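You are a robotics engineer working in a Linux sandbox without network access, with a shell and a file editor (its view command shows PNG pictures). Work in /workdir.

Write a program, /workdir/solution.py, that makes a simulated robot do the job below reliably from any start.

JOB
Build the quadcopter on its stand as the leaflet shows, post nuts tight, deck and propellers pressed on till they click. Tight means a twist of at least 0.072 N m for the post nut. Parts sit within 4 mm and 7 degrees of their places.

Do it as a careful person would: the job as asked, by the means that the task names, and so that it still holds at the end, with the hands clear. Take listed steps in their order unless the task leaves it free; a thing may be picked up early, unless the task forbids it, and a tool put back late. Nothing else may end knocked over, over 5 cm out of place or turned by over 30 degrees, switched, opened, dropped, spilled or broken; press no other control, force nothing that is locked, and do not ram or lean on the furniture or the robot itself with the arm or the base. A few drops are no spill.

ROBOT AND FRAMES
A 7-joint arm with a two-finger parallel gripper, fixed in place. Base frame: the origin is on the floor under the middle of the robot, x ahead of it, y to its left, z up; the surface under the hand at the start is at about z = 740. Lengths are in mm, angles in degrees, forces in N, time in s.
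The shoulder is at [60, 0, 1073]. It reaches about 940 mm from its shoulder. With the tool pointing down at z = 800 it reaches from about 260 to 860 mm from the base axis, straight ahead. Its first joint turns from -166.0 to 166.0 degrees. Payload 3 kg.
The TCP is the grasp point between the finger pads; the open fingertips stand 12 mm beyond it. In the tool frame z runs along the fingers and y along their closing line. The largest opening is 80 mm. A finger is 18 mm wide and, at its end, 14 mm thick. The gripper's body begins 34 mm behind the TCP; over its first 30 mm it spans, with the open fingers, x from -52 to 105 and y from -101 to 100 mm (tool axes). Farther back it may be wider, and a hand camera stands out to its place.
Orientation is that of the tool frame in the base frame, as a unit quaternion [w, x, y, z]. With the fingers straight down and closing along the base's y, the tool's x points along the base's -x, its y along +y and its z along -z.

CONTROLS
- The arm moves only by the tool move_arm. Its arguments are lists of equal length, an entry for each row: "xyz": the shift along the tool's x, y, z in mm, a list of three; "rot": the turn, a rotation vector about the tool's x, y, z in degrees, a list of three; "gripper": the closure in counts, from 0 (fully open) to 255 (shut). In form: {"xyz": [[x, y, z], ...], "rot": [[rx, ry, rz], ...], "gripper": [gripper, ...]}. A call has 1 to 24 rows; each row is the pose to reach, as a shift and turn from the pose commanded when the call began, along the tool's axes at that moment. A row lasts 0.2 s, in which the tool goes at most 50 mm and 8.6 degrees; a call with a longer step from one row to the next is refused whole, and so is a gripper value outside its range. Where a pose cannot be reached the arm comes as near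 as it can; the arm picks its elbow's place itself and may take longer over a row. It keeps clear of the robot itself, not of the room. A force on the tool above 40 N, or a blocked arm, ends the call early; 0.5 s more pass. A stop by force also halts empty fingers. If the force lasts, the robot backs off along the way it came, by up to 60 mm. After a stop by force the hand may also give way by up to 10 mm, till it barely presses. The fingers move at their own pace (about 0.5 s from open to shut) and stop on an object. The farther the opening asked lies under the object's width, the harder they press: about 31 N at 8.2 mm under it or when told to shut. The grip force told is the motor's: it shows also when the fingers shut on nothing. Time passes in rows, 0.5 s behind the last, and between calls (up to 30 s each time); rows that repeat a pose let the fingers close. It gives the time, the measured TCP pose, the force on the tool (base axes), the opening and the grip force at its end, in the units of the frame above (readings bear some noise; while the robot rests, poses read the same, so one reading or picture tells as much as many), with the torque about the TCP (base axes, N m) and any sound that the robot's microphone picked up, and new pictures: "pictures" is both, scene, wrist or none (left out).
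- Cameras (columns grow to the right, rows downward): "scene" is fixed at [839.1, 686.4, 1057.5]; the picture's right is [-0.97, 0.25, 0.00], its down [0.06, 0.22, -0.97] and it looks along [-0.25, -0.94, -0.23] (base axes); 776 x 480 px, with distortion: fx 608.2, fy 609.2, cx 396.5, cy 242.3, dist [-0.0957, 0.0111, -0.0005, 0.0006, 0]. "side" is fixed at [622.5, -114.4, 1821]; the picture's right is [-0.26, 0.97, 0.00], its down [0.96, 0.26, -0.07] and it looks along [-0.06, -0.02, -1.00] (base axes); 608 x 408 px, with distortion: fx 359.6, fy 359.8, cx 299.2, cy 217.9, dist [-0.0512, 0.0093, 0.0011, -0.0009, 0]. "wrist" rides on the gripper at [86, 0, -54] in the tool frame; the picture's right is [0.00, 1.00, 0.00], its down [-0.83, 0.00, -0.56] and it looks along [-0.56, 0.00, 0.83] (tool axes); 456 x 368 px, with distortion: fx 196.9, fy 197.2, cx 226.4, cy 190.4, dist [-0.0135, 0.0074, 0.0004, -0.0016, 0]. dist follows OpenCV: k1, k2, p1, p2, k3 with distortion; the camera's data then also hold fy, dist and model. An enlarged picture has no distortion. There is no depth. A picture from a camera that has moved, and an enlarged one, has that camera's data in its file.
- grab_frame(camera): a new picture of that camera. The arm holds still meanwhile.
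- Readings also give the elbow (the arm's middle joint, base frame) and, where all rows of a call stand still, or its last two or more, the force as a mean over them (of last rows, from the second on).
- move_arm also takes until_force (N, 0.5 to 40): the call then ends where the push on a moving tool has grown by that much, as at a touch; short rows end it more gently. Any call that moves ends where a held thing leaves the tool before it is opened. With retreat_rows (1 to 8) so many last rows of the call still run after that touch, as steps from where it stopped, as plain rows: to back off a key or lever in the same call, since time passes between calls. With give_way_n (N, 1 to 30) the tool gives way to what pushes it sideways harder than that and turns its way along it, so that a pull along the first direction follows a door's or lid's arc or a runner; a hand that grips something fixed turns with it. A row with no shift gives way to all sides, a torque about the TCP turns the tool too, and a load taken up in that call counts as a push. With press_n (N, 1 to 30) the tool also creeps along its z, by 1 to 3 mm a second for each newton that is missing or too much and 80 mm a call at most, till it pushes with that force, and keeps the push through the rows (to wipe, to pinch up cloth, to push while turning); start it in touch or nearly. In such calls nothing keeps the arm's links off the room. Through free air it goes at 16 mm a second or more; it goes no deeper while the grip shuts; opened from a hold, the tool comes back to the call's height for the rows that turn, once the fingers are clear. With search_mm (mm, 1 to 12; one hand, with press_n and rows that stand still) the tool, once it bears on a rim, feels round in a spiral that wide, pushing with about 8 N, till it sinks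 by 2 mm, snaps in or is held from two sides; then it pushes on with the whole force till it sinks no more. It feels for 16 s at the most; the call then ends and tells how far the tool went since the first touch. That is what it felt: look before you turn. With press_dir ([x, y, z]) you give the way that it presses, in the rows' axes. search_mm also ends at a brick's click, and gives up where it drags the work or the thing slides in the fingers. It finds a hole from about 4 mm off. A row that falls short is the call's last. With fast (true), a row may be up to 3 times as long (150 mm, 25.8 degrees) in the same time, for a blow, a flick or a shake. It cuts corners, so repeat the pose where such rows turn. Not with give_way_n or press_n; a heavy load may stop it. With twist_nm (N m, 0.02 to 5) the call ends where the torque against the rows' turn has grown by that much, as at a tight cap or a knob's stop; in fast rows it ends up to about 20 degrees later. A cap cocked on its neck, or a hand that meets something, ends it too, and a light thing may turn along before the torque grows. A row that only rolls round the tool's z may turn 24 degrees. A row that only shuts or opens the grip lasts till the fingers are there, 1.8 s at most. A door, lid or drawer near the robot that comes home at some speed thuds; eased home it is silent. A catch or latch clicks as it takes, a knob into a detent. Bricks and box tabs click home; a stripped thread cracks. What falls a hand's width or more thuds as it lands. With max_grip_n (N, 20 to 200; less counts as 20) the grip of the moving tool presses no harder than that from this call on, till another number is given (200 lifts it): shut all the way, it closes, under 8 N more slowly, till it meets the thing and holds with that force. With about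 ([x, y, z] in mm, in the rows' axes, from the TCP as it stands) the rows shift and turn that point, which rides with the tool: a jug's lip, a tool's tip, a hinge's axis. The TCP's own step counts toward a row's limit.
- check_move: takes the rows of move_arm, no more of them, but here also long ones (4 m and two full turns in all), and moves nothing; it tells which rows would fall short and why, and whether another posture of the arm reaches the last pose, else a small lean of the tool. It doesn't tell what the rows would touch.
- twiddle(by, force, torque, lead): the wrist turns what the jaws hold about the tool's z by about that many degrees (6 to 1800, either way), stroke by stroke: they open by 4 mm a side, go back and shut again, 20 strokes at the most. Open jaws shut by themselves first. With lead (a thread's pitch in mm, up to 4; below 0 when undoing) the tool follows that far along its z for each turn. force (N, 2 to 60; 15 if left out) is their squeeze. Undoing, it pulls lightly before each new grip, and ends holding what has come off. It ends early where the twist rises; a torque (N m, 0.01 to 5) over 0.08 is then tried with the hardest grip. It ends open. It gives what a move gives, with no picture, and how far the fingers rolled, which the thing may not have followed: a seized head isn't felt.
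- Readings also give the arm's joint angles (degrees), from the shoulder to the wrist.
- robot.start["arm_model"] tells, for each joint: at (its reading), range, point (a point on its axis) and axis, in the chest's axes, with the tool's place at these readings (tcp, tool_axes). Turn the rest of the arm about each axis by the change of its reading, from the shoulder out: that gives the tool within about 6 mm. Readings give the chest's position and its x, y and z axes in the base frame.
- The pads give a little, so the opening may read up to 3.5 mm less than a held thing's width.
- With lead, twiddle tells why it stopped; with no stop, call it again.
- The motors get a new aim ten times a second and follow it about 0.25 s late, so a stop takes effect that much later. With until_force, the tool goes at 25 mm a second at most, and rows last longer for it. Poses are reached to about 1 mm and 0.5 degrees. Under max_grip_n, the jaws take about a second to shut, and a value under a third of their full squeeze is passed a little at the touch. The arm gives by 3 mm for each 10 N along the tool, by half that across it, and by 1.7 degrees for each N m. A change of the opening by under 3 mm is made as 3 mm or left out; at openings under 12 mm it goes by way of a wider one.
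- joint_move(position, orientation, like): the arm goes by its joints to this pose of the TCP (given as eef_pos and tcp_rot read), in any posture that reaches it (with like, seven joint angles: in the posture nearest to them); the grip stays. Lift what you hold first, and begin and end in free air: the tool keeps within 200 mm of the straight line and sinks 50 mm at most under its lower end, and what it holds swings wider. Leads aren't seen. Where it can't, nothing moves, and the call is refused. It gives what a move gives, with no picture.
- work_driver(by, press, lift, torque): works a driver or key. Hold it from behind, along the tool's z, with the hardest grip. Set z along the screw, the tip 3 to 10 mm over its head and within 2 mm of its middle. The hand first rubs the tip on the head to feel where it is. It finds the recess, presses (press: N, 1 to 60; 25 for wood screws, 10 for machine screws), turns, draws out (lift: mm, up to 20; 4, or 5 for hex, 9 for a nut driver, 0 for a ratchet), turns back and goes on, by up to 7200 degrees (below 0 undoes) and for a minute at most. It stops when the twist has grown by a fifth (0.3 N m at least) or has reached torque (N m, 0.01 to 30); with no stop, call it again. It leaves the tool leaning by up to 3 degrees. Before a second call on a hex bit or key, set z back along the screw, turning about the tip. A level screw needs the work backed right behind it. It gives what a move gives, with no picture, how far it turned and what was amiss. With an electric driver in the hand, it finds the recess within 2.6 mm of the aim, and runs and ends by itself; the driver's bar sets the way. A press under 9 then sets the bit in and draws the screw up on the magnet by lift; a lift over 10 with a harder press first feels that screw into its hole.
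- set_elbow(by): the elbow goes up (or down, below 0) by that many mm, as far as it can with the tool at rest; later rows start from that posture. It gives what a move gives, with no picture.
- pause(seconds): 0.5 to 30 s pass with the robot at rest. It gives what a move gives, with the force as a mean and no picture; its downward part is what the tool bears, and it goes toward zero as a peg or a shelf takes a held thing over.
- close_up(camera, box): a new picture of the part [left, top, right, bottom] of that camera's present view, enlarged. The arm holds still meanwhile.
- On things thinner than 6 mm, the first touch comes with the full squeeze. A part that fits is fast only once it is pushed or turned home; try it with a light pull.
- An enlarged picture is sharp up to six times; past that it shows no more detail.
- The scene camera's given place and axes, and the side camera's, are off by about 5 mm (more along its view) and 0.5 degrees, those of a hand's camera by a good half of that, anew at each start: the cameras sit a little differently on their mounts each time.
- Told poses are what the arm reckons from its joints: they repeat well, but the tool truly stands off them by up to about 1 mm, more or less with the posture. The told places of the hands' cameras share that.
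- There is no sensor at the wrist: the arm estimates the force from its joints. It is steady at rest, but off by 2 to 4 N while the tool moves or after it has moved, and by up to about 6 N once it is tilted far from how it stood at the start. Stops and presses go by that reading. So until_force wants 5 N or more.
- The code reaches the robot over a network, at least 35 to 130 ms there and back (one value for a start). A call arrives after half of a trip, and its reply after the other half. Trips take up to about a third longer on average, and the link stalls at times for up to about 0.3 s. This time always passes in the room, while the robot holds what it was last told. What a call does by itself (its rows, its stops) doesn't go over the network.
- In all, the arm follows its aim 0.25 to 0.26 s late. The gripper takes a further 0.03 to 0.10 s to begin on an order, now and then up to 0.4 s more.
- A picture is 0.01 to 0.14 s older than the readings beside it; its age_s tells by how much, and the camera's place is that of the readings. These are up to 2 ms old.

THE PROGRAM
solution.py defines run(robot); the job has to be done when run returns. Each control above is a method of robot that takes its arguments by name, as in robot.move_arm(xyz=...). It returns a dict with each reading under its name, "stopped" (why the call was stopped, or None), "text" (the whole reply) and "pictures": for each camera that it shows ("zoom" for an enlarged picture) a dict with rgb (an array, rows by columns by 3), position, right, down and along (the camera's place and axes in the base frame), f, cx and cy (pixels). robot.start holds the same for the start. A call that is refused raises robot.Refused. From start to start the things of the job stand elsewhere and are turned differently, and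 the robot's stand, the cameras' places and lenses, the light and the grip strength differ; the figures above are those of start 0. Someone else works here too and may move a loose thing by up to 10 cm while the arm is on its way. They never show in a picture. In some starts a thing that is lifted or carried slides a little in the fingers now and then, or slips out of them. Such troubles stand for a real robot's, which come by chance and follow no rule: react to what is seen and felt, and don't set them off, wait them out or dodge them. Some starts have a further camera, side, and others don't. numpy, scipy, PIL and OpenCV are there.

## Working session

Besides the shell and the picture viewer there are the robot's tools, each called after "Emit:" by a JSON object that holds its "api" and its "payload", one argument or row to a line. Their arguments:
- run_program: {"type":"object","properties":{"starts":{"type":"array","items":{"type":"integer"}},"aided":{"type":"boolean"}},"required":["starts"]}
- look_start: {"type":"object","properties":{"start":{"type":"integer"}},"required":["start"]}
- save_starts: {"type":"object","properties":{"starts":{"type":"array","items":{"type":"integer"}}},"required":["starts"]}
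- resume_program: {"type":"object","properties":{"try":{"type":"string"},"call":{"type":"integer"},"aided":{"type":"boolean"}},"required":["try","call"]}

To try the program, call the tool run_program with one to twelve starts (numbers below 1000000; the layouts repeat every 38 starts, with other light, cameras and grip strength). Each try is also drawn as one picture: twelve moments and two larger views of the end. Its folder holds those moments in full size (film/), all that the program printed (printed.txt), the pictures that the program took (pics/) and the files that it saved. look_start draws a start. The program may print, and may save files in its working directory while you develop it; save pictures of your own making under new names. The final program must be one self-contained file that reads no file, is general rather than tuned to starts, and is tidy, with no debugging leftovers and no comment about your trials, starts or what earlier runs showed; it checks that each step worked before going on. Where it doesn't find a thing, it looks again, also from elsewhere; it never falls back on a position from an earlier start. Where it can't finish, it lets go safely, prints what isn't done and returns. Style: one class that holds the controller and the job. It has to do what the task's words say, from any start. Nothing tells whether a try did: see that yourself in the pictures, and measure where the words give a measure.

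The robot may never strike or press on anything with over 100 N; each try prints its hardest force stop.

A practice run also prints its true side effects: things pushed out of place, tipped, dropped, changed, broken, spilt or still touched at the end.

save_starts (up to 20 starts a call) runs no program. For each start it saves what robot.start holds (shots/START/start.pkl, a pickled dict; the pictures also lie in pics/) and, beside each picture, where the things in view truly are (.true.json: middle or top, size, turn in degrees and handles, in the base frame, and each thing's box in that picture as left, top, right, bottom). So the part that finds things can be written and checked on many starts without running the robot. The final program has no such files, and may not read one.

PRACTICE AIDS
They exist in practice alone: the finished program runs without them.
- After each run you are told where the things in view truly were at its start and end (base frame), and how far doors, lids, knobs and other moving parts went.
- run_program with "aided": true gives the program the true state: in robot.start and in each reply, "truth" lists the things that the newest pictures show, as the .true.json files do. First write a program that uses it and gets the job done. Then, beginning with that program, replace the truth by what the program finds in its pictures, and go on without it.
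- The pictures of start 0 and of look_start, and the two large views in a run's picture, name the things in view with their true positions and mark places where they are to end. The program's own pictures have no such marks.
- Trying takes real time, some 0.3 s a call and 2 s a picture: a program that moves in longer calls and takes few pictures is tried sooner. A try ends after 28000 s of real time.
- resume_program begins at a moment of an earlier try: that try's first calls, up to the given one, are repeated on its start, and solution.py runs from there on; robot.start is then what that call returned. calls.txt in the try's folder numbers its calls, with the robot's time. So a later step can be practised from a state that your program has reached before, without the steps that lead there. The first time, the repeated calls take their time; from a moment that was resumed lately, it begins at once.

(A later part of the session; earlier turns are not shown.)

```bash
cd /workdir && cat dev/p1.py dev/p2.py
```

```text
"""Builds the quadcopter on its stand, step by step as the leaflet shows.

The hand camera finds the parts by colour and measures them by fitting the edges of
simple solid models to enlarged pictures. Lengths are in mm, angles in degrees.
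"""
import contextlib
import itertools

import cv2
import numpy as np
from scipy.ndimage import binary_opening
from scipy.spatial import ConvexHull, cKDTree
from scipy.spatial.transform import Rotation


# ---------------------------------------------------------------- poses

def pose(x=0.0, y=0.0, z=0.0, yaw=0.0, pitch=0.0, roll=0.0):
    """A 4 x 4 pose from a place and three turns."""
    T = np.eye(4)
    T[:3, :3] = Rotation.from_euler("ZYX", [yaw, pitch, roll], degrees=True).as_matrix()
    T[:3, 3] = x, y, z
    return T


def nudge(step):
    """A pose from a shift and a rotation vector."""
    T = np.eye(4)
    T[:3, :3] = cv2.Rodrigues(np.radians(np.asarray(step[3:6], float)))[0]
    T[:3, 3] = step[:3]
    return T


def step_of(T):
    """The shift and rotation vector of a pose."""
    return np.r_[T[:3, 3], Rotation.from_matrix(T[:3, :3]).as_rotvec(degrees=True)]


def raised(T, height):
    return pose(z=height) @ T


def apply(T, points):
    return np.asarray(points, float) @ T[:3, :3].T + T[:3, 3]


def yaw_of(T):
    """The heading of a pose, read from its y axis."""
    return np.degrees(np.arctan2(-T[0, 1], T[1, 1]))


def slant_of(direction):
    """The angle between a direction and the vertical."""
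    return np.degrees(np.arctan2(np.hypot(direction[0], direction[1]), abs(direction[2])))


def wrap(angle):
    return (angle + 180.0) % 360.0 - 180.0


def project(view, points):
    """Pixels of points that are given in the camera's axes."""
    return points[..., :2] / np.maximum(points[..., 2:], 1.0) * view["f"] + view["centre"]


inv, norm = np.linalg.inv, np.linalg.norm


# ---------------------------------------------------------------- shapes: lists of (corners, colour) of convex solids

def prism(outline, z0, z1, colour):
    return [(np.array([(x, y, z) for x, y in outline for z in (z0, z1)], float), colour)]


def box(x0, x1, y0, y1, z0, z1, colour):
    return prism([(x0, y0), (x1, y0), (x1, y1), (x0, y1)], z0, z1, colour)


def slab(half_x, half_y, z0, z1, colour, x=0.0, y=0.0):
    return box(x - half_x, x + half_x, y - half_y, y + half_y, z0, z1, colour)


def lathe(profile, colour, x=0.0, y=0.0):
    """A round solid from (radius, z) pairs."""
    turn = np.radians(np.arange(0, 360, 18))
    return [(np.array([(x + r * np.cos(a), y + r * np.sin(a), z) for r, z in profile for a in turn]), colour)]


def disc(radius, z, colour, x=0.0, y=0.0):
    """A flat round mark, such as the mouth of a hole."""
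    return lathe([(radius, z), (radius, z + 0.04)], colour, x, y)


def bar(section, half_length, colour):
    """A bar along y from its (x, z) section."""
    return [(np.array([(x, y, z) for x, z in section for y in (-half_length, half_length)], float), colour)]


def guide(gap, thickness, half_length, z0, z1, colour):
    """An upright wall at x = gap whose top flares outward."""
    far, knee = gap + thickness, z1 - 3.2
    return (bar([(gap, z0), (far, z0), (far, knee), (gap, knee)], half_length, colour)
            + bar([(gap, knee), (far, knee), (gap + 1.9 + min(thickness, 3), z1), (gap + 1.9, z1)],
                  half_length, colour))


def rounded(half_x, half_y, z0, z1, radius, colour, all_round=True):
    """A box with round upright edges, or with all edges round."""
    turn = np.radians(np.arange(0, 91, 22.5))
    points = []
    for lean in turn if all_round else [0.0]:
        r, drop = radius * np.cos(lean), radius * (1 - np.sin(lean)) * all_round
        points += [(sx * (half_x - radius + r * np.cos(a)), sy * (half_y - radius + r * np.sin(a)), z)
                   for a in turn for sx in (-1, 1) for sy in (-1, 1) for z in (z0 + drop, z1 - drop)]
    return [(np.unique(np.round(points, 6), axis=0), colour)]


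def moved(T, solids):
    return [(apply(T, points), colour) for points, colour in solids]


def around(yaws, solids):
    return [solid for yaw in yaws for solid in moved(pose(yaw=yaw), solids)]


ENDS, SIDES, QUARTERS = (0, 180), (90, 270), (0, 90, 180, 270)


def stand_shape():
    shape = slab(101.7, 101.7, 0, 7, "wood") + slab(57.8, 16.8, 7, 19, "wood")
    cradle = {colour: slab(11.7, 11.7, 7, 22, colour, x=113.2)
              + moved(pose(x=84), around(SIDES, guide(7.8, 3, 4.9, 7, 28.5, colour))) for colour in ("red", "grey")}
    shape += around((45, 315), cradle["red"]) + around((135, 225), cradle["grey"])
    shape += around(ENDS, guide(62.4, 3, 7.9, 7, 26, "wood"))
    return shape + around(ENDS, moved(pose(x=52), around(SIDES, guide(28.6, 3, 4.9, 7, 26, "wood"))))


def plate_shape():
    pocket = around(ENDS, guide(9.9, 1.9, 13.5, 3, 9, "teal")) + around(SIDES, guide(9.9, 1.9, 9.9, 3, 11.2, "teal"))
    return (rounded(61.85, 27.9, 0, 3, 5, "black", False) + moved(pose(x=48), pocket)
            + slab(8, 9.95, 3, 4.5, "green", x=-48.1) + slab(4, 4, 4.5, 5.1, "black", x=-48.1)
            + around(QUARTERS, lathe([(2.05, 3), (2.05, 18), (1.1, 19.2)], None, 20, 20)
                     + lathe([(1.45, 3), (1.45, 6.8), (0.85, 7.8)], None, 10, 10)))


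def arm_shape(colour):
    return (box(-49.3, 54.8, -6.95, 6.95, 0, 4.1, "black") + disc(1.95, 4.1, None, -44.1) + disc(2.35, 4.1, None, -29.9)
            + slab(7, 7.1, 0, 6.1, colour) + lathe([(14, 0), (14, 4.1)], "black", 54.9)
            + lathe([(13.6, 6), (13.6, 20.3), (12.35, 21.8)], colour, 54.9)
            + lathe([(1.95, 21.8), (1.95, 29.3), (1, 30.8)], None, 54.9))


def power_shape():
    return (slab(26.95, 26.95, 0, 2.9, "blue") + slab(9, 9, 2.9, 4.7, None)
            + around(QUARTERS, disc(4.3, 2.9, None, 20, 20) + disc(2.4, 2.9, None, 20, 20)))


def autopilot_shape():
    return (slab(26.9, 26.9, 0, 3, "green") + slab(7, 7, 3, 4, "black", x=-6) + box(-26, -19, -12, 12, 3, 6.1, "white")
            + prism([(25.2, 0), (12.8, 11.4), (12.8, -11.4)], 3, 3.04, "white") + box(3.8, 12.8, -4.2, 4.2, 3, 3.04, "white")
            + around(QUARTERS, lathe([(4.55, 3), (4.55, 6.75)], "black", 20, 20) + disc(2.4, 6.75, None, 20, 20)))


def deck_shape():
    end, side = (bar([(gap, 3.5), (gap + 3.15, 3.5), (gap + 3.15, top), (gap + 1.85, top), (gap, top - 3.5)], half_length, "teal")
                 for gap, half_length, top in ((30.3, 16.9, 11.7), (13.5, 30.8, 15.9)))
    return (slab(33.8, 25.95, 0, 3.5, "teal") + around(QUARTERS, disc(2.6, 3.5, None, 20, 20))
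            + around(ENDS, end) + around(SIDES, side))


def nut_shape():
    return (lathe([(6.5, 0), (7, 0.5), (7, 15.4), (6.5, 15.9)], "brass") + moved(pose(roll=180), disc(2, 0, None))
            + lathe([(1.8, 15.9), (1.8, 26.8), (0.8, 28.1)], "steel"))


def camera_shape():
    return (rounded(9.55, 9.55, 0, 21.9, 1.5, "white")
            + moved(pose(z=14.4, pitch=90), lathe([(6.4, 9.5), (6.4, 17.5), (5.4, 18.5)], "black")))


def battery_shape():
    return rounded(29.7, 13.1, 0, 25.9, 2.5, "brass") + slab(25.9, 9.9, 25.9, 25.94, "label")


def propeller_shape(colour, hand):
    sections = [[(r, side * half, 6.1 + hand * side * half * twist + face) for side in (-1, 1) for face in (-0.4, 0.4)]
                for r, half, twist in [(6.5, 3.3, 0.45), (20, 6.1, 0.55), (35, 7.7, 0.42), (48, 6.9, 0.3),
                                       (57, 5.2, 0.22), (63.3, 1.8, 0.16)]]
    blade = [(np.array(a + b), colour) for a, b in zip(sections, sections[1:])]
    return lathe([(7, 0), (7, 11.4), (5.7, 13.6)], colour) + around(ENDS, blade)


def finger_shape(opening):
    """Both fingers and the body behind them, in the tool's axes."""
    finger = (bar([(0, -6), (14, -6), (14, 12), (0, 12)], 9, None)
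              + bar([(7, -6), (14, -6), (26, -24), (26, -34), (15, -34), (15, -20)], 10.5, None))
    return around(SIDES, moved(pose(x=opening / 2), finger)) + slab(23, 102, -60, -33, None)


def pads_model():
    """The crisp edges of the black pads on the wide open fingers, in the tool's axes."""
    edges = edges_of(around(ENDS, box(-8.74, 8.74, 40, 49.39, -4.63, 10.6, None)), 0.5)
    x, y = edges["points"][:, 0], np.abs(edges["points"][:, 1])
    crisp = (y > 42) & ((x > 8.7) | (y < 46.5))
    return {**{key: values[crisp] for key, values in edges.items()}, "hulls": []}


def crossing(planes, points, rays, margin=0.0):
    """Where rays from points enter and leave a convex solid that is grown by a margin."""
    rate = rays @ planes[:, :3].T
    t = (margin - points @ planes[:, :3].T - planes[:, 3]) / np.where(np.abs(rate) < 1e-9, 1e-9, rate)
    return np.where(rate <= -1e-9, t, -1e9).max(1), np.where(rate > -1e-9, t, 1e9).min(1)


def planes_of(solids):
    return [np.unique(np.round(ConvexHull(points).equations, 5), axis=0) for points, _ in solids]


def hidden(hulls, points, eye, margin):
    """Which points an eye cannot see behind some solids."""
    covered = np.zeros(len(points), bool)
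    for planes in hulls:
        enter, leave = crossing(planes, points, eye - points, margin)
        covered |= np.maximum(enter, 0) < np.minimum(leave, 1)
    return covered


def edges_of(solids, spacing):
    """Points along the edges of a shape, with the edges' directions and their two faces. Flush seams are left out."""
    hulls, kept = planes_of(solids), []
    for points, colour in solids:
        hull, rows = ConvexHull(points), []
        mark = np.ptp(points, axis=0).min() < 0.1
        for i, (corners, neighbours) in enumerate(zip(hull.simplices, hull.neighbors)):
            for k, j in enumerate(neighbours):
                n1, n2 = hull.equations[i, :3], hull.equations[j, :3]
                a, b = points[np.delete(corners, k)]
                length = norm(b - a)
                if j < i or n1 @ n2 > 0.9999 or length < 0.2:
                    continue
                count = max(1, round(length / spacing))
                rows += [[*(a + t * (b - a)), *((b - a) / length), *n1, *n2, length / count / spacing / (1 + mark)]
                         for t in (np.arange(count) + 0.5) / count]
        rows = np.array(rows)
        for planes, (other, shade) in zip(hulls, solids):
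            for a, b in ((6, 9), (9, 6)) if other is not points and shade == colour else ():
                beyond = rows[:, :3] + 0.25 * rows[:, a:a + 3]
                under, over = ((beyond + lift * rows[:, b:b + 3]) @ planes[:, :3].T + planes[:, 3] for lift in (-0.2, 0.3))
                rows = rows[(under.max(1) > 0) | (over.max(1) < 0)]
        kept.append(rows)
    rows = np.vstack(kept)
    return {"points": rows[:, :3], "along": rows[:, 3:6], "n1": rows[:, 6:9], "n2": rows[:, 9:12], "weight": rows[:, 12]}


def skin_of(solids, cell):
    """A shape from above, on a grid: its top points, their colours, and a ring of points just outside it."""
    corners = np.vstack([points for points, _ in solids])
    xs, ys = (np.arange(corners[:, k].min() - 4.5 * cell, corners[:, k].max() + 5 * cell, cell) for k in (0, 1))
    grid = np.array([(x, y, 0.0) for x in xs for y in ys])
    top, colours = np.full(len(grid), -1e9), np.full(len(grid), None)
    for planes, (_, colour) in zip(planes_of(solids), solids):
        enter, leave = crossing(planes, grid, np.array([[0.0, 0.0, 1.0]]))
        over = (enter < leave) & (leave > top - 0.01)
        top[over], colours[over] = leave[over], colour
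    inside = top > -1e9
    away = cv2.distanceTransform((~inside).reshape(len(xs), -1).astype(np.uint8), cv2.DIST_L2, 3).ravel()
    grid[:, 2] = np.where(inside, top, np.median(top[inside]))
    return grid[inside], colours[inside], grid[(away > 1.8) & (away < 3.2)]


def model_of(solids, spacing=1.5):
    """All that the vision and the tests for room need to know of a shape."""
    model = edges_of(solids, spacing)
    thick = [solid for solid in solids if np.ptp(solid[0], axis=0).min() > 0.1]
    cloud = np.vstack([skin_of(thick, 2 * spacing)[0], edges_of(thick, 1.5)["points"]])
    cloud = cloud[np.unique(np.floor(cloud / 2.25), axis=0, return_index=True)[1]]
    corners = np.vstack([points for points, _ in solids])
    return {**model, "solids": solids, "hulls": planes_of(thick), "cloud": cloud,
            "corners": corners, "middle": (corners.min(0) + corners.max(0)) / 2}


def pattern_of(solids, cell):
    """Points at which a shape shows its colours from above, and points beside it that should not show them."""
    points, colours, ring = skin_of(solids, cell)
    names = sorted({c for c in colours if c}, key=lambda name: -np.sum(colours == name))
    groups = {name: points[colours == name] for name in names}
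    weights = np.array([len(group) for group in groups.values()]) ** 0.5
    others = np.vstack([ring, points[colours != names[0]]])
    depth = norm(groups[names[0]][:, None, :2] - others[None, :, :2], axis=2).min(1)
    mixed = np.random.default_rng(0).permutation
    return {"groups": {name: mixed(group)[:70] for name, group in groups.items()}, "weights": weights / weights.sum(),
            "ring": mixed(ring)[:70], "anchor": groups[names[0]][depth.argmax()], "cell": cell,
            "middle": (points.min(0) + points.max(0)) / 2}


def span_of(image, least=300):
    """The convex outline of the large patches of a map, filled."""
    _, labels, stats, _ = cv2.connectedComponentsWithStats(image.astype(np.uint8))
    cells = np.argwhere(image & (stats[labels, cv2.CC_STAT_AREA] > least))[:, ::-1]
    span = np.zeros(image.shape, np.uint8)
    if len(cells):
        cv2.fillConvexPoly(span, cv2.convexHull(cells.astype(np.int32)), 1)
    return span > 0


def grown(image, cells):
    """A map grown, or shrunk, by some cells."""
    change = cv2.dilate if cells > 0 else cv2.erode
    return change(image.astype(np.uint8), np.ones((2 * abs(cells) + 1,) * 2, np.uint8)) > 0


def grips(width, tips, xs=(0,), yaws=ENDS, leans=(0,)):
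    """Ways to hold a part, as (tool pose in its axes, width), with the fingers' lowest corner at the height of a tip."""
    ways = []
    for lean, tip, x, yaw in itertools.product(leans, tips, xs, yaws):
        T = pose(yaw=yaw, pitch=lean) @ pose(pitch=180)
        T[:2, 3] = (x, 0) - apply(T, (np.clip(-0.3 * lean, -9, 9), 0, 12))[:2]
        T[2, 3] = tip - apply(T, (-9 * np.sign(lean), 0, 12))[2]
        ways.append((T, width))
    return ways


# ---------------------------------------------------------------- the robot and the kit

TABLE = 740.0
DOWN = pose(pitch=180)
TIP = np.array([0.0, 0.0, 12.0])
MAT_COLOUR = np.array([130.0, 152.0, 170.0])
# The map of the bench: cells around the stand, in the stand's axes (x to its front).
CELL = 4.0
GRID = np.mgrid[-560:400:CELL, -660:660:CELL, 0:1].transpose(1, 2, 3, 0)[:, :, 0]

# Ranges of hue, saturation and value once the picture is balanced on the blue mat.
COLOURS = {
    "red": [((342, 373), (0.33, 1), (45, 999))],
    "orange": [((13, 32), (0.6, 1), (100, 999))],
    "brass": [((36, 70), (0.55, 1), (35, 999)), ((45, 70), (0.25, 1), (50, 999))],
< truncated lines 338-673 >
...dth, cloud, carried=True) > 25 else None
            if joints is not None and abs(joints[6] - self.joints[6]) < 200:
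                return self.travel(tool)
        raise Setback("no place to look from")

    def balance(self, view):
        """Set the colour gains so that the mat, the bluest large thing in a picture, has its known colour."""
        pixels = view["smooth"][::3, ::3].reshape(-1, 3)
        pixels = pixels[pixels.min(1) > 60]
        if len(pixels) > 500:
            order = np.argsort(pixels[:, 2] / pixels[:, 0])
            self.gains = MAT_COLOUR / np.median(pixels[order[int(0.75 * len(order)):int(0.95 * len(order))]], axis=0)
            view["masks"] = {}

    def mask(self, view, colour):
        """Where a picture shows a colour; never on the fingers."""
        masks = view["masks"]
        if not masks:
            masks["hsv"] = cv2.cvtColor((view["smooth"] * self.gains).astype(np.float32), cv2.COLOR_RGB2HSV)
            masks["fingers"] = np.zeros(view["smooth"].shape[:2], np.uint8)
            for points, _ in finger_shape(view["width"]):
                outline = project(view, apply(inv(view["told"] @ self.mount) @ view["tool"], points))
                cv2.fillConvexPoly(masks["fingers"], cv2.convexHull(outline.astype(np.int32)), 1)
        if colour not in masks:
            hue, saturation, value = cv2.split(masks["hsv"])
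            found = np.zeros(hue.shape, bool)
            for (h0, h1), (s0, s1), (v0, v1) in COLOURS[colour]:
                found |= ((hue - h0) % 360 <= h1 - h0) & (saturation >= s0) & (saturation <= s1) & (value >= v0) & (value <= v1)
            masks[colour] = cv2.GaussianBlur((found & (masks["fingers"] == 0)).astype(np.float32), (0, 0), 0.8)
        return masks[colour]

    def ground(self, view, pixels, height):
        """Where the rays of some pixels meet a level plane."""
        camera = view["told"] @ self.mount
        rays = np.c_[(pixels - view["centre"]) / view["f"], np.ones(len(pixels))] @ camera[:3, :3].T
        return camera[:3, 3] + rays * ((height - camera[2, 3]) / np.minimum(rays[:, 2], -0.05))[:, None]

    # ------------------------------------------------------------ finding by colour

    def likeness(self, pattern, view, spots, level, count=70):
        """How well a pattern fits a picture at spots (x, y of its anchor, and yaw), from 0 to 1."""
        world = inv(view["told"] @ self.mount).astype(np.float32)
        spots = np.asarray(spots, np.float32)
        cos, sin = np.cos(np.radians(spots[:, 2:])), np.sin(np.radians(spots[:, 2:]))

        def share(points, image):
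            x, y, z = (points[:count] - (*pattern["anchor"][:2], -level)).astype(np.float32).T
            X, Y = spots[:, :1] + cos * x - sin * y, spots[:, 1:2] + sin * x + cos * y
            u, v, w = (row[0] * X + row[1] * Y + (row[2] * z + row[3]) for row in world[:3])
            scale = np.float32(view["f"]) / np.maximum(w, 1)
            u, v = u * scale + np.float32(view["centre"][0]), v * scale + np.float32(view["centre"][1])
            return np.concatenate([cv2.remap(image, u[k:k + 30000], v[k:k + 30000], cv2.INTER_LINEAR).mean(1)
                                   for k in range(0, len(u), 30000)])

        inside = np.prod([(0.08 + 0.92 * share(points, self.mask(view, colour))) ** weight
                          for weight, (colour, points) in zip(pattern["weights"], pattern["groups"].items())], axis=0)
        return inside * (1 - share(pattern["ring"], self.mask(view, next(iter(pattern["groups"])))))

    def spot(self, name, view, allowed=None, most=4, known=()):
        """The best places of a pattern in a picture, apart from known things, as (likeness, pose on the table)."""
        pattern, level = self.patterns[name], self.table
        cell, anchor = pattern["cell"], pattern["anchor"]
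        rows, columns = np.nonzero((self.mask(view, next(iter(pattern["groups"]))) > 0.6) & ~grown(self.outline(view, known), 2))
        places = self.ground(view, np.c_[columns, rows], level + anchor[2])
        if allowed is not None:
            places = places[allowed(places)]
        places = np.unique(np.round(places[:, :2] / (1.7 * cell)), axis=0) * 1.7 * cell
        if not len(places):
            return []
        spots = np.c_[np.repeat(places, 45, axis=0), np.tile(np.arange(0, 360, 8), len(places))]
        spots = spots[np.argsort(-self.likeness(pattern, view, spots, level, 12))[:4000]]
        spots = spots[np.argsort(-self.likeness(pattern, view, spots, level))]
        middle = complex(*(pattern["middle"] - anchor)[:2])
        found = []
        while len(spots) and len(found) < most:
            middles = spots[:, 0] + 1j * spots[:, 1] + middle * np.exp(1j * np.radians(spots[:, 2]))
            found.append(max((self.polish(pattern, view, middles[0], spots[0, 2] + turn, level) for turn in QUARTERS),
                             key=lambda item: item[0]))
            spots = spots[np.abs(middles - middles[0]) > 8 * cell]
        return sorted(found, key=lambda item: -item[0])

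    def polish(self, pattern, view, middle, yaw, level):
        """The best place of a pattern near a guess of its middle (as x + iy) and yaw."""
        moves = np.array(list(itertools.product((0, -1, 1), repeat=3))) * (pattern["cell"], pattern["cell"], 4)
        best, lever = np.array([middle.real, middle.imag, yaw]), complex(*(pattern["anchor"] - pattern["middle"])[:2])
        for size in (1, 1, 1, 0.5, 0.5, 0.25):
            tries = best + size * moves
            anchors = tries[:, 0] + 1j * tries[:, 1] + lever * np.exp(1j * np.radians(tries[:, 2]))
            scores = self.likeness(pattern, view, np.c_[anchors.real, anchors.imag, tries[:, 2]], level)
            best = tries[scores.argmax()]
        return float(scores.max()), pose(*best[:2], level, best[2]) @ pose(*-pattern["middle"][:2])

    # ------------------------------------------------------------ measuring by edges

    def visible(self, model, T, view, blockers=()):
        """The edge points of a model that a picture should show. Blockers are things that may hide them."""
        camera = view["told"] @ self.mount
        local = inv(camera) @ T
        points, eye = model["points"], inv(local)[:3, 3]
        front1, front2 = (np.sum(model[key] * (eye - points), axis=1) > 0 for key in ("n1", "n2"))
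        crease = np.sum(model["n1"] * model["n2"], axis=1) < 0.87
        pixels = project(view, apply(local, points))
        framed = ((pixels > 4) & (pixels < np.array(view["tone"].shape[1::-1]) - 5)).all(1)
        index = np.flatnonzero(((front1 != front2) | (front1 & crease)) & framed)
        index = index[~hidden(model["hulls"], points[index], eye, -0.12)]
        screens = [(planes_of(finger_shape(view["width"] + 1.6)), view["tool"], 0.7)]
        screens += [(self.models[other["kind"]]["hulls"], other["pose"], -0.12) for other in blockers]
        screens += [(self.models[other["kind"]]["hulls"], other["pose"], 0.7) for other in view["held"]]
        for hulls, place, margin in screens:
            back = inv(place)
            index = index[~hidden(hulls, apply(back @ T, points[index]), apply(back, camera[:3, 3]), margin)]
        return index

    @staticmethod
    def nearest_edges(view, pixels, across, reach):
        """For each pixel, the offset along a direction to the most likely edge, and that edge's strength."""
        offsets = np.arange(-np.ceil(reach) - 2, np.ceil(reach) + 2.5)
        line = pixels[:, None] + offsets[None, :, None] * across[:, None]
        along = across[:, None, ::-1] * (1, -1)
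        profile = sum(cv2.remap(view["tone"], (line + k * along).astype(np.float32), None, cv2.INTER_LINEAR,
                                borderMode=cv2.BORDER_REPLICATE) for k in (-1.5, 0, 1.5)) / 3
        slope = norm(profile[:, 2:] - profile[:, :-2], axis=2)
        before, here, after = slope[:, :-2], slope[:, 1:-1], slope[:, 2:]
        strength = here * ((here >= before) & (here > after))
        best = np.arange(len(pixels)), (np.sqrt(strength) * np.exp(-(offsets[2:-2] / reach) ** 2)).argmax(1)
        bend = np.minimum(before[best] - 2 * here[best] + after[best], -1e-6)
        return offsets[2:-2][best[1]] + np.clip((before[best] - after[best]) / bend / 2, -0.5, 0.5), strength[best]

    def fit(self, model, T, views, slack, reaches=(2, 1.3, 0.8, 0.5, 0.35), blockers=(), play=()):
        """Fit a model's pose to the edges in pictures, within reaches that shrink from pass to pass.

        slack tells how far the pose may be off along and about its own axes. With such a play of the camera's
        mount, that is fitted too. Returns the pose and the share of the model's edges that the pictures show there.
        """
        jobs = [(view, self.visible(model, T, view, blockers)) for view in views]
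        jobs = [(view, index) for view, index in jobs if len(index) > 8]
        if not jobs:
            return T, 0.0
        prior = 0.5 / np.maximum(np.r_[slack, play], 1e-3) ** 2
        total = np.zeros(len(prior))
        for reach in reaches:
            blocks = []
            for view, index in jobs:
                local = inv(view["told"] @ self.mount) @ T
                points = apply(local, model["points"][index])
                pixels = project(view, points)
                along = project(view, points + 0.1 * model["along"][index] @ local[:3, :3].T) - pixels
                across = along[:, ::-1] * (1, -1) / (norm(along, axis=1)[:, None] + 1e-9)
                scale = view["f"] / np.median(points[:, 2])
                offset, strength = self.nearest_edges(view, pixels, across, max(2.0, reach * scale))
                pull = np.c_[across, -np.sum(across * points[:, :2], axis=1) / points[:, 2]] * view["f"] / points[:, 2:]
                own = pull @ local[:3, :3]
                rates = [own, np.radians(np.cross(model["points"][index], own))]
                rates += [-pull, -np.radians(np.cross(points, pull))] if play else []
                blocks.append((np.hstack(rates) / scale, offset / scale, model["weight"][index],
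                               np.clip((strength - 0.03) / 0.15, 0, 1), np.full(len(index), max(0.5 / scale, reach / 4))))
            J, miss, weight, strength, spread = (np.concatenate(column) for column in zip(*blocks))
            step = np.zeros(len(prior))
            for loose in (2, 2, 1, 1, 1):
                trust = weight * strength / (1 + ((miss - J @ step) / spread / loose) ** 2) ** 2
                step = np.linalg.solve(J.T @ (J * trust[:, None]) + np.diag(prior), J.T @ (trust * miss) - prior * total)
            total += step
            T = T @ nudge(step)
            if play:
                self.mount = self.mount @ nudge(step[6:])
        shown = (np.abs(miss - J @ step) < 2.5 * spread) * np.minimum(2 * strength, 1)
        return T, float(weight @ shown / weight.sum())

    # ------------------------------------------------------------ getting to know the bench

    def find_stand(self):
        """Scan the room from above until the stand shows. Returns a picture of it."""
        self.glide(raised(self.tool, max(0, TABLE + 330 - self.tool[2, 3])))
        first = np.clip(self.bearing(self.tool[:3, 3]), -25, 70)
        bearings = sorted((-105, -65, -25, 15, 55, 95, 135), key=lambda bearing: abs(bearing - first))
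        in_reach = lambda points: norm(points[:, :2] - self.shoulder[:2], axis=1) < 800
        for radius, bearing in itertools.product((480, 620), bearings):
            point = apply(pose(*self.shoulder[:2], TABLE, bearing), (radius, 0, 0))
            joints = self.posture(self.viewpoint(point, 420, bearing, 10, 18))
            if joints is None:
                continue
            with contextlib.suppress(Refusal):
                self.swing(joints)
            view = self.shoot()
            self.balance(view)
            for score, place in self.spot("stand", view, lambda p: in_reach(p) & (norm(p - point, axis=1) < 420), most=1):
                if score < 0.4:
                    continue
                with contextlib.suppress(Setback):
                    self.look_down(place[:3, 3], 400, [(10, 15), (25, 0)])
                view = self.shoot(place[:3, 3], 200)
                self.balance(view)
                for score, place in self.spot("stand", view, in_reach, most=1):
                    place, shown = self.fit(self.models["stand"], place, [view], (5, 5, 0, 0, 0, 3), (6, 4, 3, 2, 1.5))
                    if score > 0.5 and shown > 0.5:
                        self.stand = place
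                        return [view]
        raise Setback("the stand is not to be seen")

    def calibrate(self, views):
        """See the stand from several sides, and fit the camera's mount: its aim by the stand, its place by the fingers."""
        model, centre = self.models["stand"], apply(self.stand, (0, 0, 15))
        corners = apply(self.stand, model["corners"])
        for turn, distance, slant, lean in ((-95, 230, 22, 0), (-30, 300, 38, 0), (30, 210, 15, 10), (100, 240, 22, 0),
                                            (185, 220, 20, 0)):
            tool = self.viewpoint(centre, distance, self.bearing(centre) + turn, slant, lean)
            if self.posture(tool) is not None:
                self.travel(tool)
                views = views + [self.shoot(corners, 6)]
        self.eye = self.eye @ nudge(np.mean([step_of(inv(view["reading"] @ self.eye) @ view["told"]) for view in views], axis=0))
        view = self.see_pads()
        for _ in range(3):
            self.fit_pads(view, [(0, 0, 0)])
            self.stand, shown = self.fit(model, self.stand, views, (5, 5, 5, 0.2, 0.2, 3), (5, 4, 3, 2, 1.5, 1, 0.7),
                                         play=(0, 0, 0, 1, 1, 1))
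        if shown < 0.45:
            raise Setback("the stand does not look as it should")
        self.table = self.stand[2, 3]

    def see_pads(self):
        """A picture in which the open fingers' pads stand out against the bench, and are found."""
        for away in (0, 90, 180):
            self.look_down(self.stand[:3, 3], 170, [(50, 0), (40, 0), (28, 0)], away)
            view = {**self.shoot(apply(self.tool, [(0, -50, 4), (0, 50, 4)]), 14), "width": 200}
            if self.fit_pads(view, itertools.product((-5, -2.5, 0, 2.5, 5), (-5, -2.5, 0, 2.5, 5), (-8, -4, 0, 4, 8))):
                return view
        raise Setback("the fingers do not show well")

    def fit_pads(self, view, guesses):
        """Shift the camera's mount so that the pads show where they are. Tells whether they were found."""
        camera = view["told"] @ self.mount
        T, shown = max((self.fit(self.models["pads"], camera @ pose(*guess) @ inv(camera) @ view["tool"], [view],
                                 (3, 3, 3, 0.6, 0, 0.6), (2.5, 1.7, 1, 0.6, 0.4, 0.3)) for guess in guesses), key=lambda item: item[1])
        if shown > 0.8:
            self.mount = inv(view["told"]) @ view["tool"] @ inv(T) @ camera
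        return shown > 0.8
```

```bash
cd /workdir && sed -n 1,200p dev/p2.py
```

```text
# ---------------------------------------------------------------- the robot and the kit

TABLE = 740.0
DOWN = pose(pitch=180)
TIP = np.array([0.0, 0.0, 12.0])
MAT_COLOUR = np.array([130.0, 152.0, 170.0])
# The map of the bench: cells around the stand, in the stand's axes (x to its front).
CELL = 4.0
GRID = np.mgrid[-560:400:CELL, -660:660:CELL, 0:1].transpose(1, 2, 3, 0)[:, :, 0]

# Ranges of hue, saturation and value once the picture is balanced on the blue mat.
COLOURS = {
    "red": [((342, 373), (0.33, 1), (45, 999))],
    "orange": [((13, 32), (0.6, 1), (100, 999))],
    "brass": [((36, 70), (0.55, 1), (35, 999)), ((45, 70), (0.25, 1), (50, 999))],
    "wood": [((24, 50), (0.28, 0.64), (70, 999))],
    "green": [((105, 163), (0.27, 1), (35, 999))],
    "teal": [((165, 197), (0.4, 1), (35, 999))],
    "blue": [((214, 250), (0.4, 1), (45, 999))],
    "mat": [((180, 240), (0.08, 0.5), (55, 999))],
    "table": [((20, 58), (0.2, 0.85), (40, 999))],
    "white": [((0, 360), (0, 0.11), (135, 999)), ((0, 120), (0, 0.2), (135, 999))],
    "grey": [((0, 360), (0, 0.25), (45, 135))],
    "black": [((0, 360), (0, 0.26), (0, 104)), ((0, 360), (0, 0.14), (0, 140)), ((0, 360), (0, 1), (0, 34))],
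    "steel": [((0, 360), (0, 0.16), (0, 999))],
    "label": [((0, 360), (0, 0.17), (0, 999)), ((0, 360), (0, 0.3), (0, 70))],
}

# The hand without its fingers, as boxes (x0, x1, y0, y1, z0, z1) in the tool's axes.
HAND = np.array([(-24, 24, -102, 102, -60, -34), (-32, 32, -104, 104, -115, -50), (-53, -24, -21, 21, -90, -44),
                 (70, 108, -16, 16, -90, -49), (24, 80, -8, 8, -105, -62), (-50, 50, -50, 50, -270, -100),
                 (-88, 0, -88, 45, -160, -108)], float)
HAND_CORNERS = np.array([corner for sides in HAND.reshape(-1, 3, 2) for corner in itertools.product(*sides)])

# An upright nut's pose in the axes of one that lies on its side.
NUT_ON_SIDE = pose(z=7, pitch=90) @ pose(z=-8)
SHAPES = {"plate": plate_shape(), "red arm": arm_shape("red"), "black arm": arm_shape("black"),
          "power board": power_shape(), "nut": nut_shape(), "lying nut": moved(NUT_ON_SIDE, nut_shape()),
          "camera": camera_shape(), "autopilot": autopilot_shape(), "deck": deck_shape(), "battery": battery_shape(),
          "white propeller": propeller_shape("white", -1), "orange propeller": propeller_shape("orange", 1)}
COUNTS = {"red arm": 2, "black arm": 2, "nut": 4, "lying nut": 4, "white propeller": 2, "orange propeller": 2}

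# For each part, by the last word of its name: the grips to fit it with, and further ones that only serve to shift it.
ROUND, LEANS = range(0, 360, 30), (0, 15, -15, 30, -28, 42)
GRIPS = {
    "plate": grips(55.8, (-3, 0.2), (0, 12, -12, 24, -24), leans=LEANS),
    "arm": grips(14.2, (1.2,), leans=LEANS),
    "board": grips(53.9, (-2.5, 0.2), (0, 8, -8), QUARTERS),
    "nut": grips(14, (4,), yaws=ROUND),
    "lying nut": grips(14, (0.8,), (4,), (0,), (45,)),
    "camera": grips(19.1, (10.2,)),
    "autopilot": grips(53.8, (-2.5, 0.2), (0, 8, -8), QUARTERS),
    "deck": grips(33.6, (5.2,)),
    "battery": grips(26.2, (13.6,), (0, 10, -10)) + grips(59.4, (13.6,), yaws=SIDES),
    "propeller": grips(14, (2,), leans=(0, 15, -15, 30)),
}
SHIFTS = {
    "plate": (grips(55.8, (-3, 0.2), (0, 24, -24, 45, -45), leans=LEANS) + grips(44.1, (6,), (20, -20), leans=LEANS)
              + [(pose(yaw=90) @ grip, width) for grip, width in grips(44.1, (6,), (20, -20), leans=LEANS)]
              + grips(27.4, (4.5,), (48,), leans=LEANS) + grips(27.4, (4.5,), (48,), SIDES, LEANS)),
    "arm": grips(27.2, (8,), (54.9,), ROUND, LEANS) + grips(14.2, (0.8,), leans=LEANS),
    "board": grips(53.9, (-2.5, 0.2), yaws=QUARTERS, leans=LEANS),
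    "nut": grips(14, (4, 9), yaws=ROUND, leans=LEANS),
    "lying nut": grips(14, (1.5, 4), (0, -5, 5), leans=LEANS) + grips(28.1, (1.5, 4), (6,), SIDES, LEANS),
    "camera": grips(19.1, (6, 13), leans=LEANS) + grips(28, (9,), (4.5,), SIDES, LEANS),
    "autopilot": grips(53.8, (-2.5, 0.2), yaws=QUARTERS, leans=LEANS),
    "deck": grips(33.6, (5.2,), (0, 15, -15), leans=LEANS) + grips(67.4, (2,), yaws=SIDES, leans=LEANS),
    "battery": grips(26.2, (10,), (0, 15, -15), leans=LEANS) + grips(59.4, (12,), yaws=SIDES, leans=LEANS),
    "propeller": grips(14, (2, 5), leans=LEANS) + grips(14, (7.9,)),
}


# How far above its seat a part first meets its guides, how far above it a first touch may leave it, and from how high it may be let go.
ENTRY = {"plate": 7, "arm": 16, "board": 12, "nut": 9, "camera": 8.5, "autopilot": 12, "deck": 5, "battery": 12.5,
         "propeller": 8.5}
SHORT = {"nut": 6.6, "deck": 3.2, "propeller": 4.5}
DROP = {"arm": 4.5}
HOVER = 45.0
# The height of the face on which a part is pressed home.
PRESS_FACE = {"deck": 3.5, "propeller": 13.6}
# The twists asked of a nut, call by call: 0.072 N m is tight, and a weak grip may slip at the higher ones.
TWISTS = (0.1, 0.1, 0.1, 0.09, 0.082)
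# The pitch of the posts' thread, and the least turn that runs a nut down.
PITCH, RUN_DOWN = 0.7, 1700
# Ways to look at a spot, as (slant of the line of sight, lean of the tool), and first guesses of how a part may lie.
AIMS = [(3, 15), (15, 10), (28, 0), (38, 0), (38, -15), (50, -25)]
STARTS = [np.eye(4), pose(z=10), pose(z=5, roll=12), pose(z=5, roll=-12), pose(z=5, pitch=8), pose(z=5, pitch=-8),
          pose(z=3, roll=25), pose(z=3, roll=-25)]


def family(kind):
    return kind if kind in GRIPS else kind.split()[-1]


def guises(kind):
    """The kinds under which a part may be seen."""
    return ("lying nut", "nut") if kind.endswith("nut") else (kind,)


class Setback(Exception):
    """A step did not work out."""


class Refusal(Setback):
    """The robot would not carry out an order."""


class Stuck(Exception):
    """The job cannot go on."""


class QuadcopterBuilder:
    """The controller of the arm and its camera, and the job."""

    def __init__(self, robot):
        self.robot = robot
        start = robot.start
        self.note(start)
        self.opening = 80.0
        arm = start["arm_model"]
        self.arm = {key: np.array(arm[key], float) for key in ("at", "range", "point", "axis")}
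        self.arm["axis"] /= norm(self.arm["axis"], axis=1)[:, None]
        self.arm["point"] += start["chest position"]
        self.arm["tool"] = self.frame(np.add(arm["tcp"], start["chest position"]), arm["tool_axes"])
        self.shoulder = self.arm["point"][0]
        wide = start["pictures"]["wrist"]
        self.wide = {"f": wide["f"], "centre": np.array([wide["cx"], wide["cy"]]), "size": wide["rgb"].shape[1::-1]}
        self.eye = inv(self.tool) @ self.frame(wide["position"], [wide[k] for k in ("right", "down", "along")])
        self.mount = np.eye(4)
        self.gains = np.ones(3)
        self.models = {kind: model_of(shape) for kind, shape in SHAPES.items()}
        self.models["stand"] = model_of(stand_shape(), 3.0)
        self.patterns = {kind: pattern_of(shape, 2.0) for kind, shape in SHAPES.items()}
        self.patterns["stand"] = pattern_of(stand_shape(), 5.0)
        self.models["stack"] = model_of(plate_shape() + around(QUARTERS, moved(pose(20, 20, 10), nut_shape())))
        self.models["leaflet"] = model_of(bar([(0, 0), (-185, 0), (-185, 260)], 210, None), 6.0)
        self.models["pads"] = pads_model()
        self.stand = None
        self.table = TABLE
        self.scenery = np.zeros((0, 3))
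        self.regions = {}
        self.leaflet = None
        self.loose = []
        self.built = []
        self.held = None
        self.clicked = False
        self.balked = []

    # ------------------------------------------------------------ kinematics

    @staticmethod
    def frame(position, axes):
        T = np.eye(4)
        T[:3, :3], T[:3, 3] = Rotation.from_matrix(np.array(axes, float).T).as_matrix(), position
        return T

    def forward(self, joints):
        """The tool's pose, and a point and the axis of each joint."""
        T, points, axes = np.eye(4), [], []
        for point, axis, angle in zip(self.arm["point"], self.arm["axis"], np.radians(joints - self.arm["at"])):
            points.append(apply(T, point))
            axes.append(T[:3, :3] @ axis)
            turn = np.eye(4)
            turn[:3, :3] = cv2.Rodrigues(axis * angle)[0]
            turn[:3, 3] = point - turn[:3, :3] @ point
            T = T @ turn
        return T @ self.arm["tool"], np.array(points), np.array(axes)

    def bearing(self, point):
        return np.degrees(np.arctan2(point[1] - self.shoulder[1], point[0] - self.shoulder[0]))

    def posture(self, goal, seed=None, spare=1.0):
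        """Joint angles with the elbow up that reach a pose and keep off the joints' limits, or None."""
        low, high = (self.arm["range"] + spare * np.array([8, 6, 8, 4, 12, 8, 10])[:, None] * (1, -1)).T
        middle, free = (low[6] + high[6]) / 2, [0, 1, 3, 4, 5, 6]
        bearing = self.bearing(apply(goal, (0, 0, -200)))
        joints = np.array([bearing, 20, 0, 110, 0, 50, bearing - yaw_of(goal)]) if seed is None else seed.copy()
        for _ in range(25):
            T, points, axes = self.forward(joints)
            miss = np.r_[goal[:3, 3] - T[:3, 3], 300 * cv2.Rodrigues(goal[:3, :3] @ T[:3, :3].T)[0].ravel()]
            if norm(miss) < 0.3:
                if seed is None:
                    joints[6] = middle + wrap(joints[6] - middle)
                return joints if np.all((joints > low) & (joints < high)) else None
            J = np.c_[np.cross(axes, T[:3, 3] - points), 300 * axes].T[:, free]
            step = np.degrees(np.linalg.solve(J.T @ J + 100 * np.eye(6), J.T @ miss))
            joints[free] += step * min(1.0, 25 / np.abs(step).max())
        return None

    # ------------------------------------------------------------ room for the hand

    def obstacles(self, but=None):
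        """Points on everything that the hand must keep off."""
        things = self.loose + self.built + ([] if self.stand is None else [{"kind": "stand", "pose": self.stand}])
        return np.vstack([self.scenery] + [self.cloud(thing) for thing in things if thing is not but])

    def room(self, tool, opening, cloud, carried=False, fingers=True):
        """The gap between the hand at a pose and the nearest of some points; below zero where they meet."""
```

```bash
cd /workdir && sed -n 200,362p dev/p2.py
```

```text
        """The gap between the hand at a pose and the nearest of some points; below zero where they meet."""
        half = opening / 2
        boxes = [HAND]
        if fingers:
            for y0, y1, x, z0, z1 in ((0, 14, 9, -34, 12), (0, 20, 10.5, -34, -6), (0, 26, 10.5, -34, -14)):
                boxes.append([(-x, x, half + y0, half + y1, z0, z1), (-x, x, -half - y1, -half - y0, z0, z1)])
        if carried and self.held:
            corners = apply(self.held["pose"], self.models[self.held["kind"]]["corners"])
            boxes.append([np.c_[corners.min(0), corners.max(0)].ravel()])
        boxes = np.vstack(boxes).reshape(-1, 3, 2)
        local = apply(inv(tool), cloud)
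        gap = 30.0
        local = local[np.all((local > boxes[..., 0].min(0) - gap) & (local < boxes[..., 1].max(0) + gap), axis=1)]
        for sides in boxes:
            near = local[local[:, 2] < sides[2, 1] + gap]
            beyond = np.maximum(sides[:, 0] - near, near - sides[:, 1])
            gap = (norm(np.maximum(beyond, 0), axis=1) + np.minimum(beyond.max(1), 0)).min(initial=gap)
        return min(gap, apply(tool, HAND_CORNERS)[:, 2].min() - self.table)

    # ------------------------------------------------------------ motion

    def note(self, reply):
        """Keep the readings of a reply."""
        w, x, y, z = reply["tcp_rot"]
        self.tool = self.frame(reply["eef_pos"], Rotation.from_quat([x, y, z, w]).as_matrix().T)
        self.joints = np.array(reply["joint angles"], float)
        self.width = reply["gripper_width"]
        self.force = np.array(reply["wrist_force"], float)
        self.rested = False
        return reply

    def command(self, name, **arguments):
        """Give the robot an order and keep its readings. Notices a catch that takes or pops, and a held part that gets away."""
        try:
            reply = self.note(getattr(self.robot, name)(**arguments))
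        except self.robot.Refused as why:
            raise Refusal(f"an order was refused: {why}")
        heard = str(reply.get("heard"))
        self.clicked = (self.clicked or "snap" in heard or "click" in heard) and "pop" not in heard
        if self.held and ("left the tool" in str(reply["stopped"]) or self.width < self.held["width"] - 5):
            held, self.held = self.held, None
            place = self.tool @ held["pose"]
            self.loose.append({"kind": held["kind"], "pose": pose(*place[:2, 3], self.table, yaw_of(place))})
            self.jaws(min(80.0, held["width"] + 5))
            raise Setback(f"the {held['kind']} slipped out of the fingers")
        return reply

    def rows(self, steps, **options):
        """One call of move_arm, through shifts and turns in the tool's axes."""
        closure = int(round(np.clip(255 * (1 - self.opening / 80), 0, 255)))
        return self.command("move_arm", xyz=[[float(v) for v in step[:3]] for step in steps],
                            rot=[[float(v) for v in step[3:]] for step in steps], gripper=[closure] * len(steps), **options)

    def glide(self, goal, stride=35.0, **options):
        """Go to a pose along a straight line. With a force limit the move may end at a touch."""
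        while True:
            step = step_of(inv(self.tool) @ goal)
            count = int(max(norm(step[:3]) / stride, norm(step[3:]) / 7)) + 1
            reply = self.rows([step * (k + 1) / count for k in range(min(count, 24))], **options)
            if reply["stopped"] and "until_force" not in options:
                raise Setback("a move was stopped: " + reply["stopped"])
            if count <= 24 or reply["stopped"]:
                return reply

    def settle(self, goal, within=0.25):
        """Go to a pose and take out what is left of the error."""
        for _ in range(4):
            self.glide(goal, 20.0)
            miss = step_of(inv(self.tool) @ goal)
            if norm(miss[:3]) < within and norm(miss[3:]) < within:
                return
        if norm(miss[:3]) > 2 or norm(miss[3:]) > 2:
            raise Setback("the arm does not reach a pose")

    def jaws(self, opening):
        """Open or shut the fingers; once more if a force halts them."""
        if opening != self.opening:
            self.opening = opening
            if self.rows([np.zeros(6)] * 3)["stopped"] and opening > 0:
                self.rows([np.zeros(6)] * 3)

    def swing(self, joints):
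        """Go to a posture by the joints, in pieces that each stay near a straight line; shorter ones with a part in hand."""
        first = self.joints.copy()
        pieces = int(np.abs(joints - first)[:6].max() / (25 if self.held else 50)) + 1
        for k in range(1, pieces + 1):
            aim = first + (joints - first) * k / pieces
            T = self.forward(aim)[0]
            x, y, z, w = Rotation.from_matrix(T[:3, :3]).as_quat()
            reply = self.command("joint_move", position=T[:3, 3].tolist(), orientation=[w, x, y, z], like=aim.tolist())
            if reply["stopped"]:
                raise Setback("a move was stopped: " + reply["stopped"])

    def travel(self, goal):
        """Go to a pose in free air by the lowest way that clears everything; failing that, with the arm drawn up in between."""
        cloud = self.obstacles()
        for detour, level in itertools.product((False, True), (0, 110, 170, 250, 330)):
            start, end = (raised(T, max(0, self.table + level - T[2, 3])) for T in (self.tool, goal))
            first, last = self.posture(start, self.joints, 0.3), self.posture(end, None, 0.3)
            if first is None:
                start, first = self.tool, self.joints
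            if last is None:
                continue
            stops = [first] + [np.array([joints[0], 0, 0, 110, 0, 70, joints[6]]) for joints in (first, last) if detour] + [last]
            if all(self.room(self.forward(joints)[0], self.width, cloud, carried=True) > 22 for a, b in zip(stops, stops[1:])
                   for joints in np.linspace(a, b, int(np.abs(b - a).max() / 6) + 3)[1:]):
                with contextlib.suppress(Refusal):
                    if start[2, 3] > self.tool[2, 3] + 1:
                        self.glide(start)
                    for joints in stops[1:]:
                        self.swing(joints)
                    if end[2, 3] > goal[2, 3] + 1:
                        self.glide(goal)
                    return
        raise Setback("no clear way to a pose")

    # ------------------------------------------------------------ pictures

    def shoot(self, points=None, margin=0.0):
        """An enlarged picture from the hand camera of the space around some points, or of its whole view."""
        if not self.rested:
            self.command("pause", seconds=1.0)
            self.rested = True
        size = np.array(self.wide["size"], float)
        middle, half = size / 2, size / 2
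        if points is not None:
            local = apply(inv(self.tool @ self.eye @ self.mount), np.atleast_2d(points))
            pixels, spread = project(self.wide, local), margin * self.wide["f"] / np.maximum(local[:, 2:], 30)
            low, high = np.clip((pixels - spread).min(0), 0, size), np.clip((pixels + spread).max(0), 0, size)
            half = size / 2 * max(((high - low) / size).max(), 1 / 6)
            middle = np.clip((low + high) / 2, half, size - half)
        corners = [int(v) for v in (*(middle - half), *(middle + half))]
        picture = self.robot.close_up(camera="wrist", box=corners)["pictures"]["zoom"]
        told = self.frame(picture["position"], [picture[k] for k in ("right", "down", "along")])
        reading, self.tool = self.tool, told @ inv(self.eye)
        smooth = cv2.GaussianBlur(picture["rgb"].astype(np.float32), (0, 0), 0.7)
        return {"smooth": smooth, "tone": np.log(smooth + 25), "told": told, "f": picture["f"], "masks": {},
                "centre": np.array([picture["cx"], picture["cy"]]), "tool": self.tool, "reading": reading, "width": self.width,
                "held": [{**self.held, "pose": self.tool @ self.held["pose"]}] if self.held else []}

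    def viewpoint(self, point, distance, yaw, slant, lean=0.0):
        """The tool pose from which the camera sees a point at a distance and slant, with the tool leaning so."""
        tool = pose(yaw=yaw, pitch=lean) @ DOWN
        sight = apply(pose(yaw=yaw, pitch=-slant), (0, 0, -distance))
        tool[:3, 3] = np.asarray(point) - sight - tool[:3, :3] @ self.eye[:3, 3]
        return tool

    def look_down(self, point, distance, aims, away=0):
        """Bring the camera over a point, by the first of some (slant, lean) aims that has room; turned away by some degrees if it can."""
        cloud = self.obstacles()
        turns = sorted(range(-180, 180, 30), key=lambda turn: abs(abs(turn) - away))
        for (slant, lean), turn in itertools.product(aims, turns):
            tool = self.viewpoint(point, distance, yaw_of(self.tool) + turn, slant, lean)
            joints = self.posture(tool) if self.room(tool, self.width, cloud, carried=True) > 25 else None
            if joints is not None and abs(joints[6] - self.joints[6]) < 200:
                return self.travel(tool)
        raise Setback("no place to look from")

    def balance(self, view):
        """Set the colour gains so that the mat, the bluest large thing in a picture, has its known colour."""
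        pixels = view["smooth"][::3, ::3].reshape(-1, 3)
        pixels = pixels[pixels.min(1) > 60]
        if len(pixels) > 500:
```

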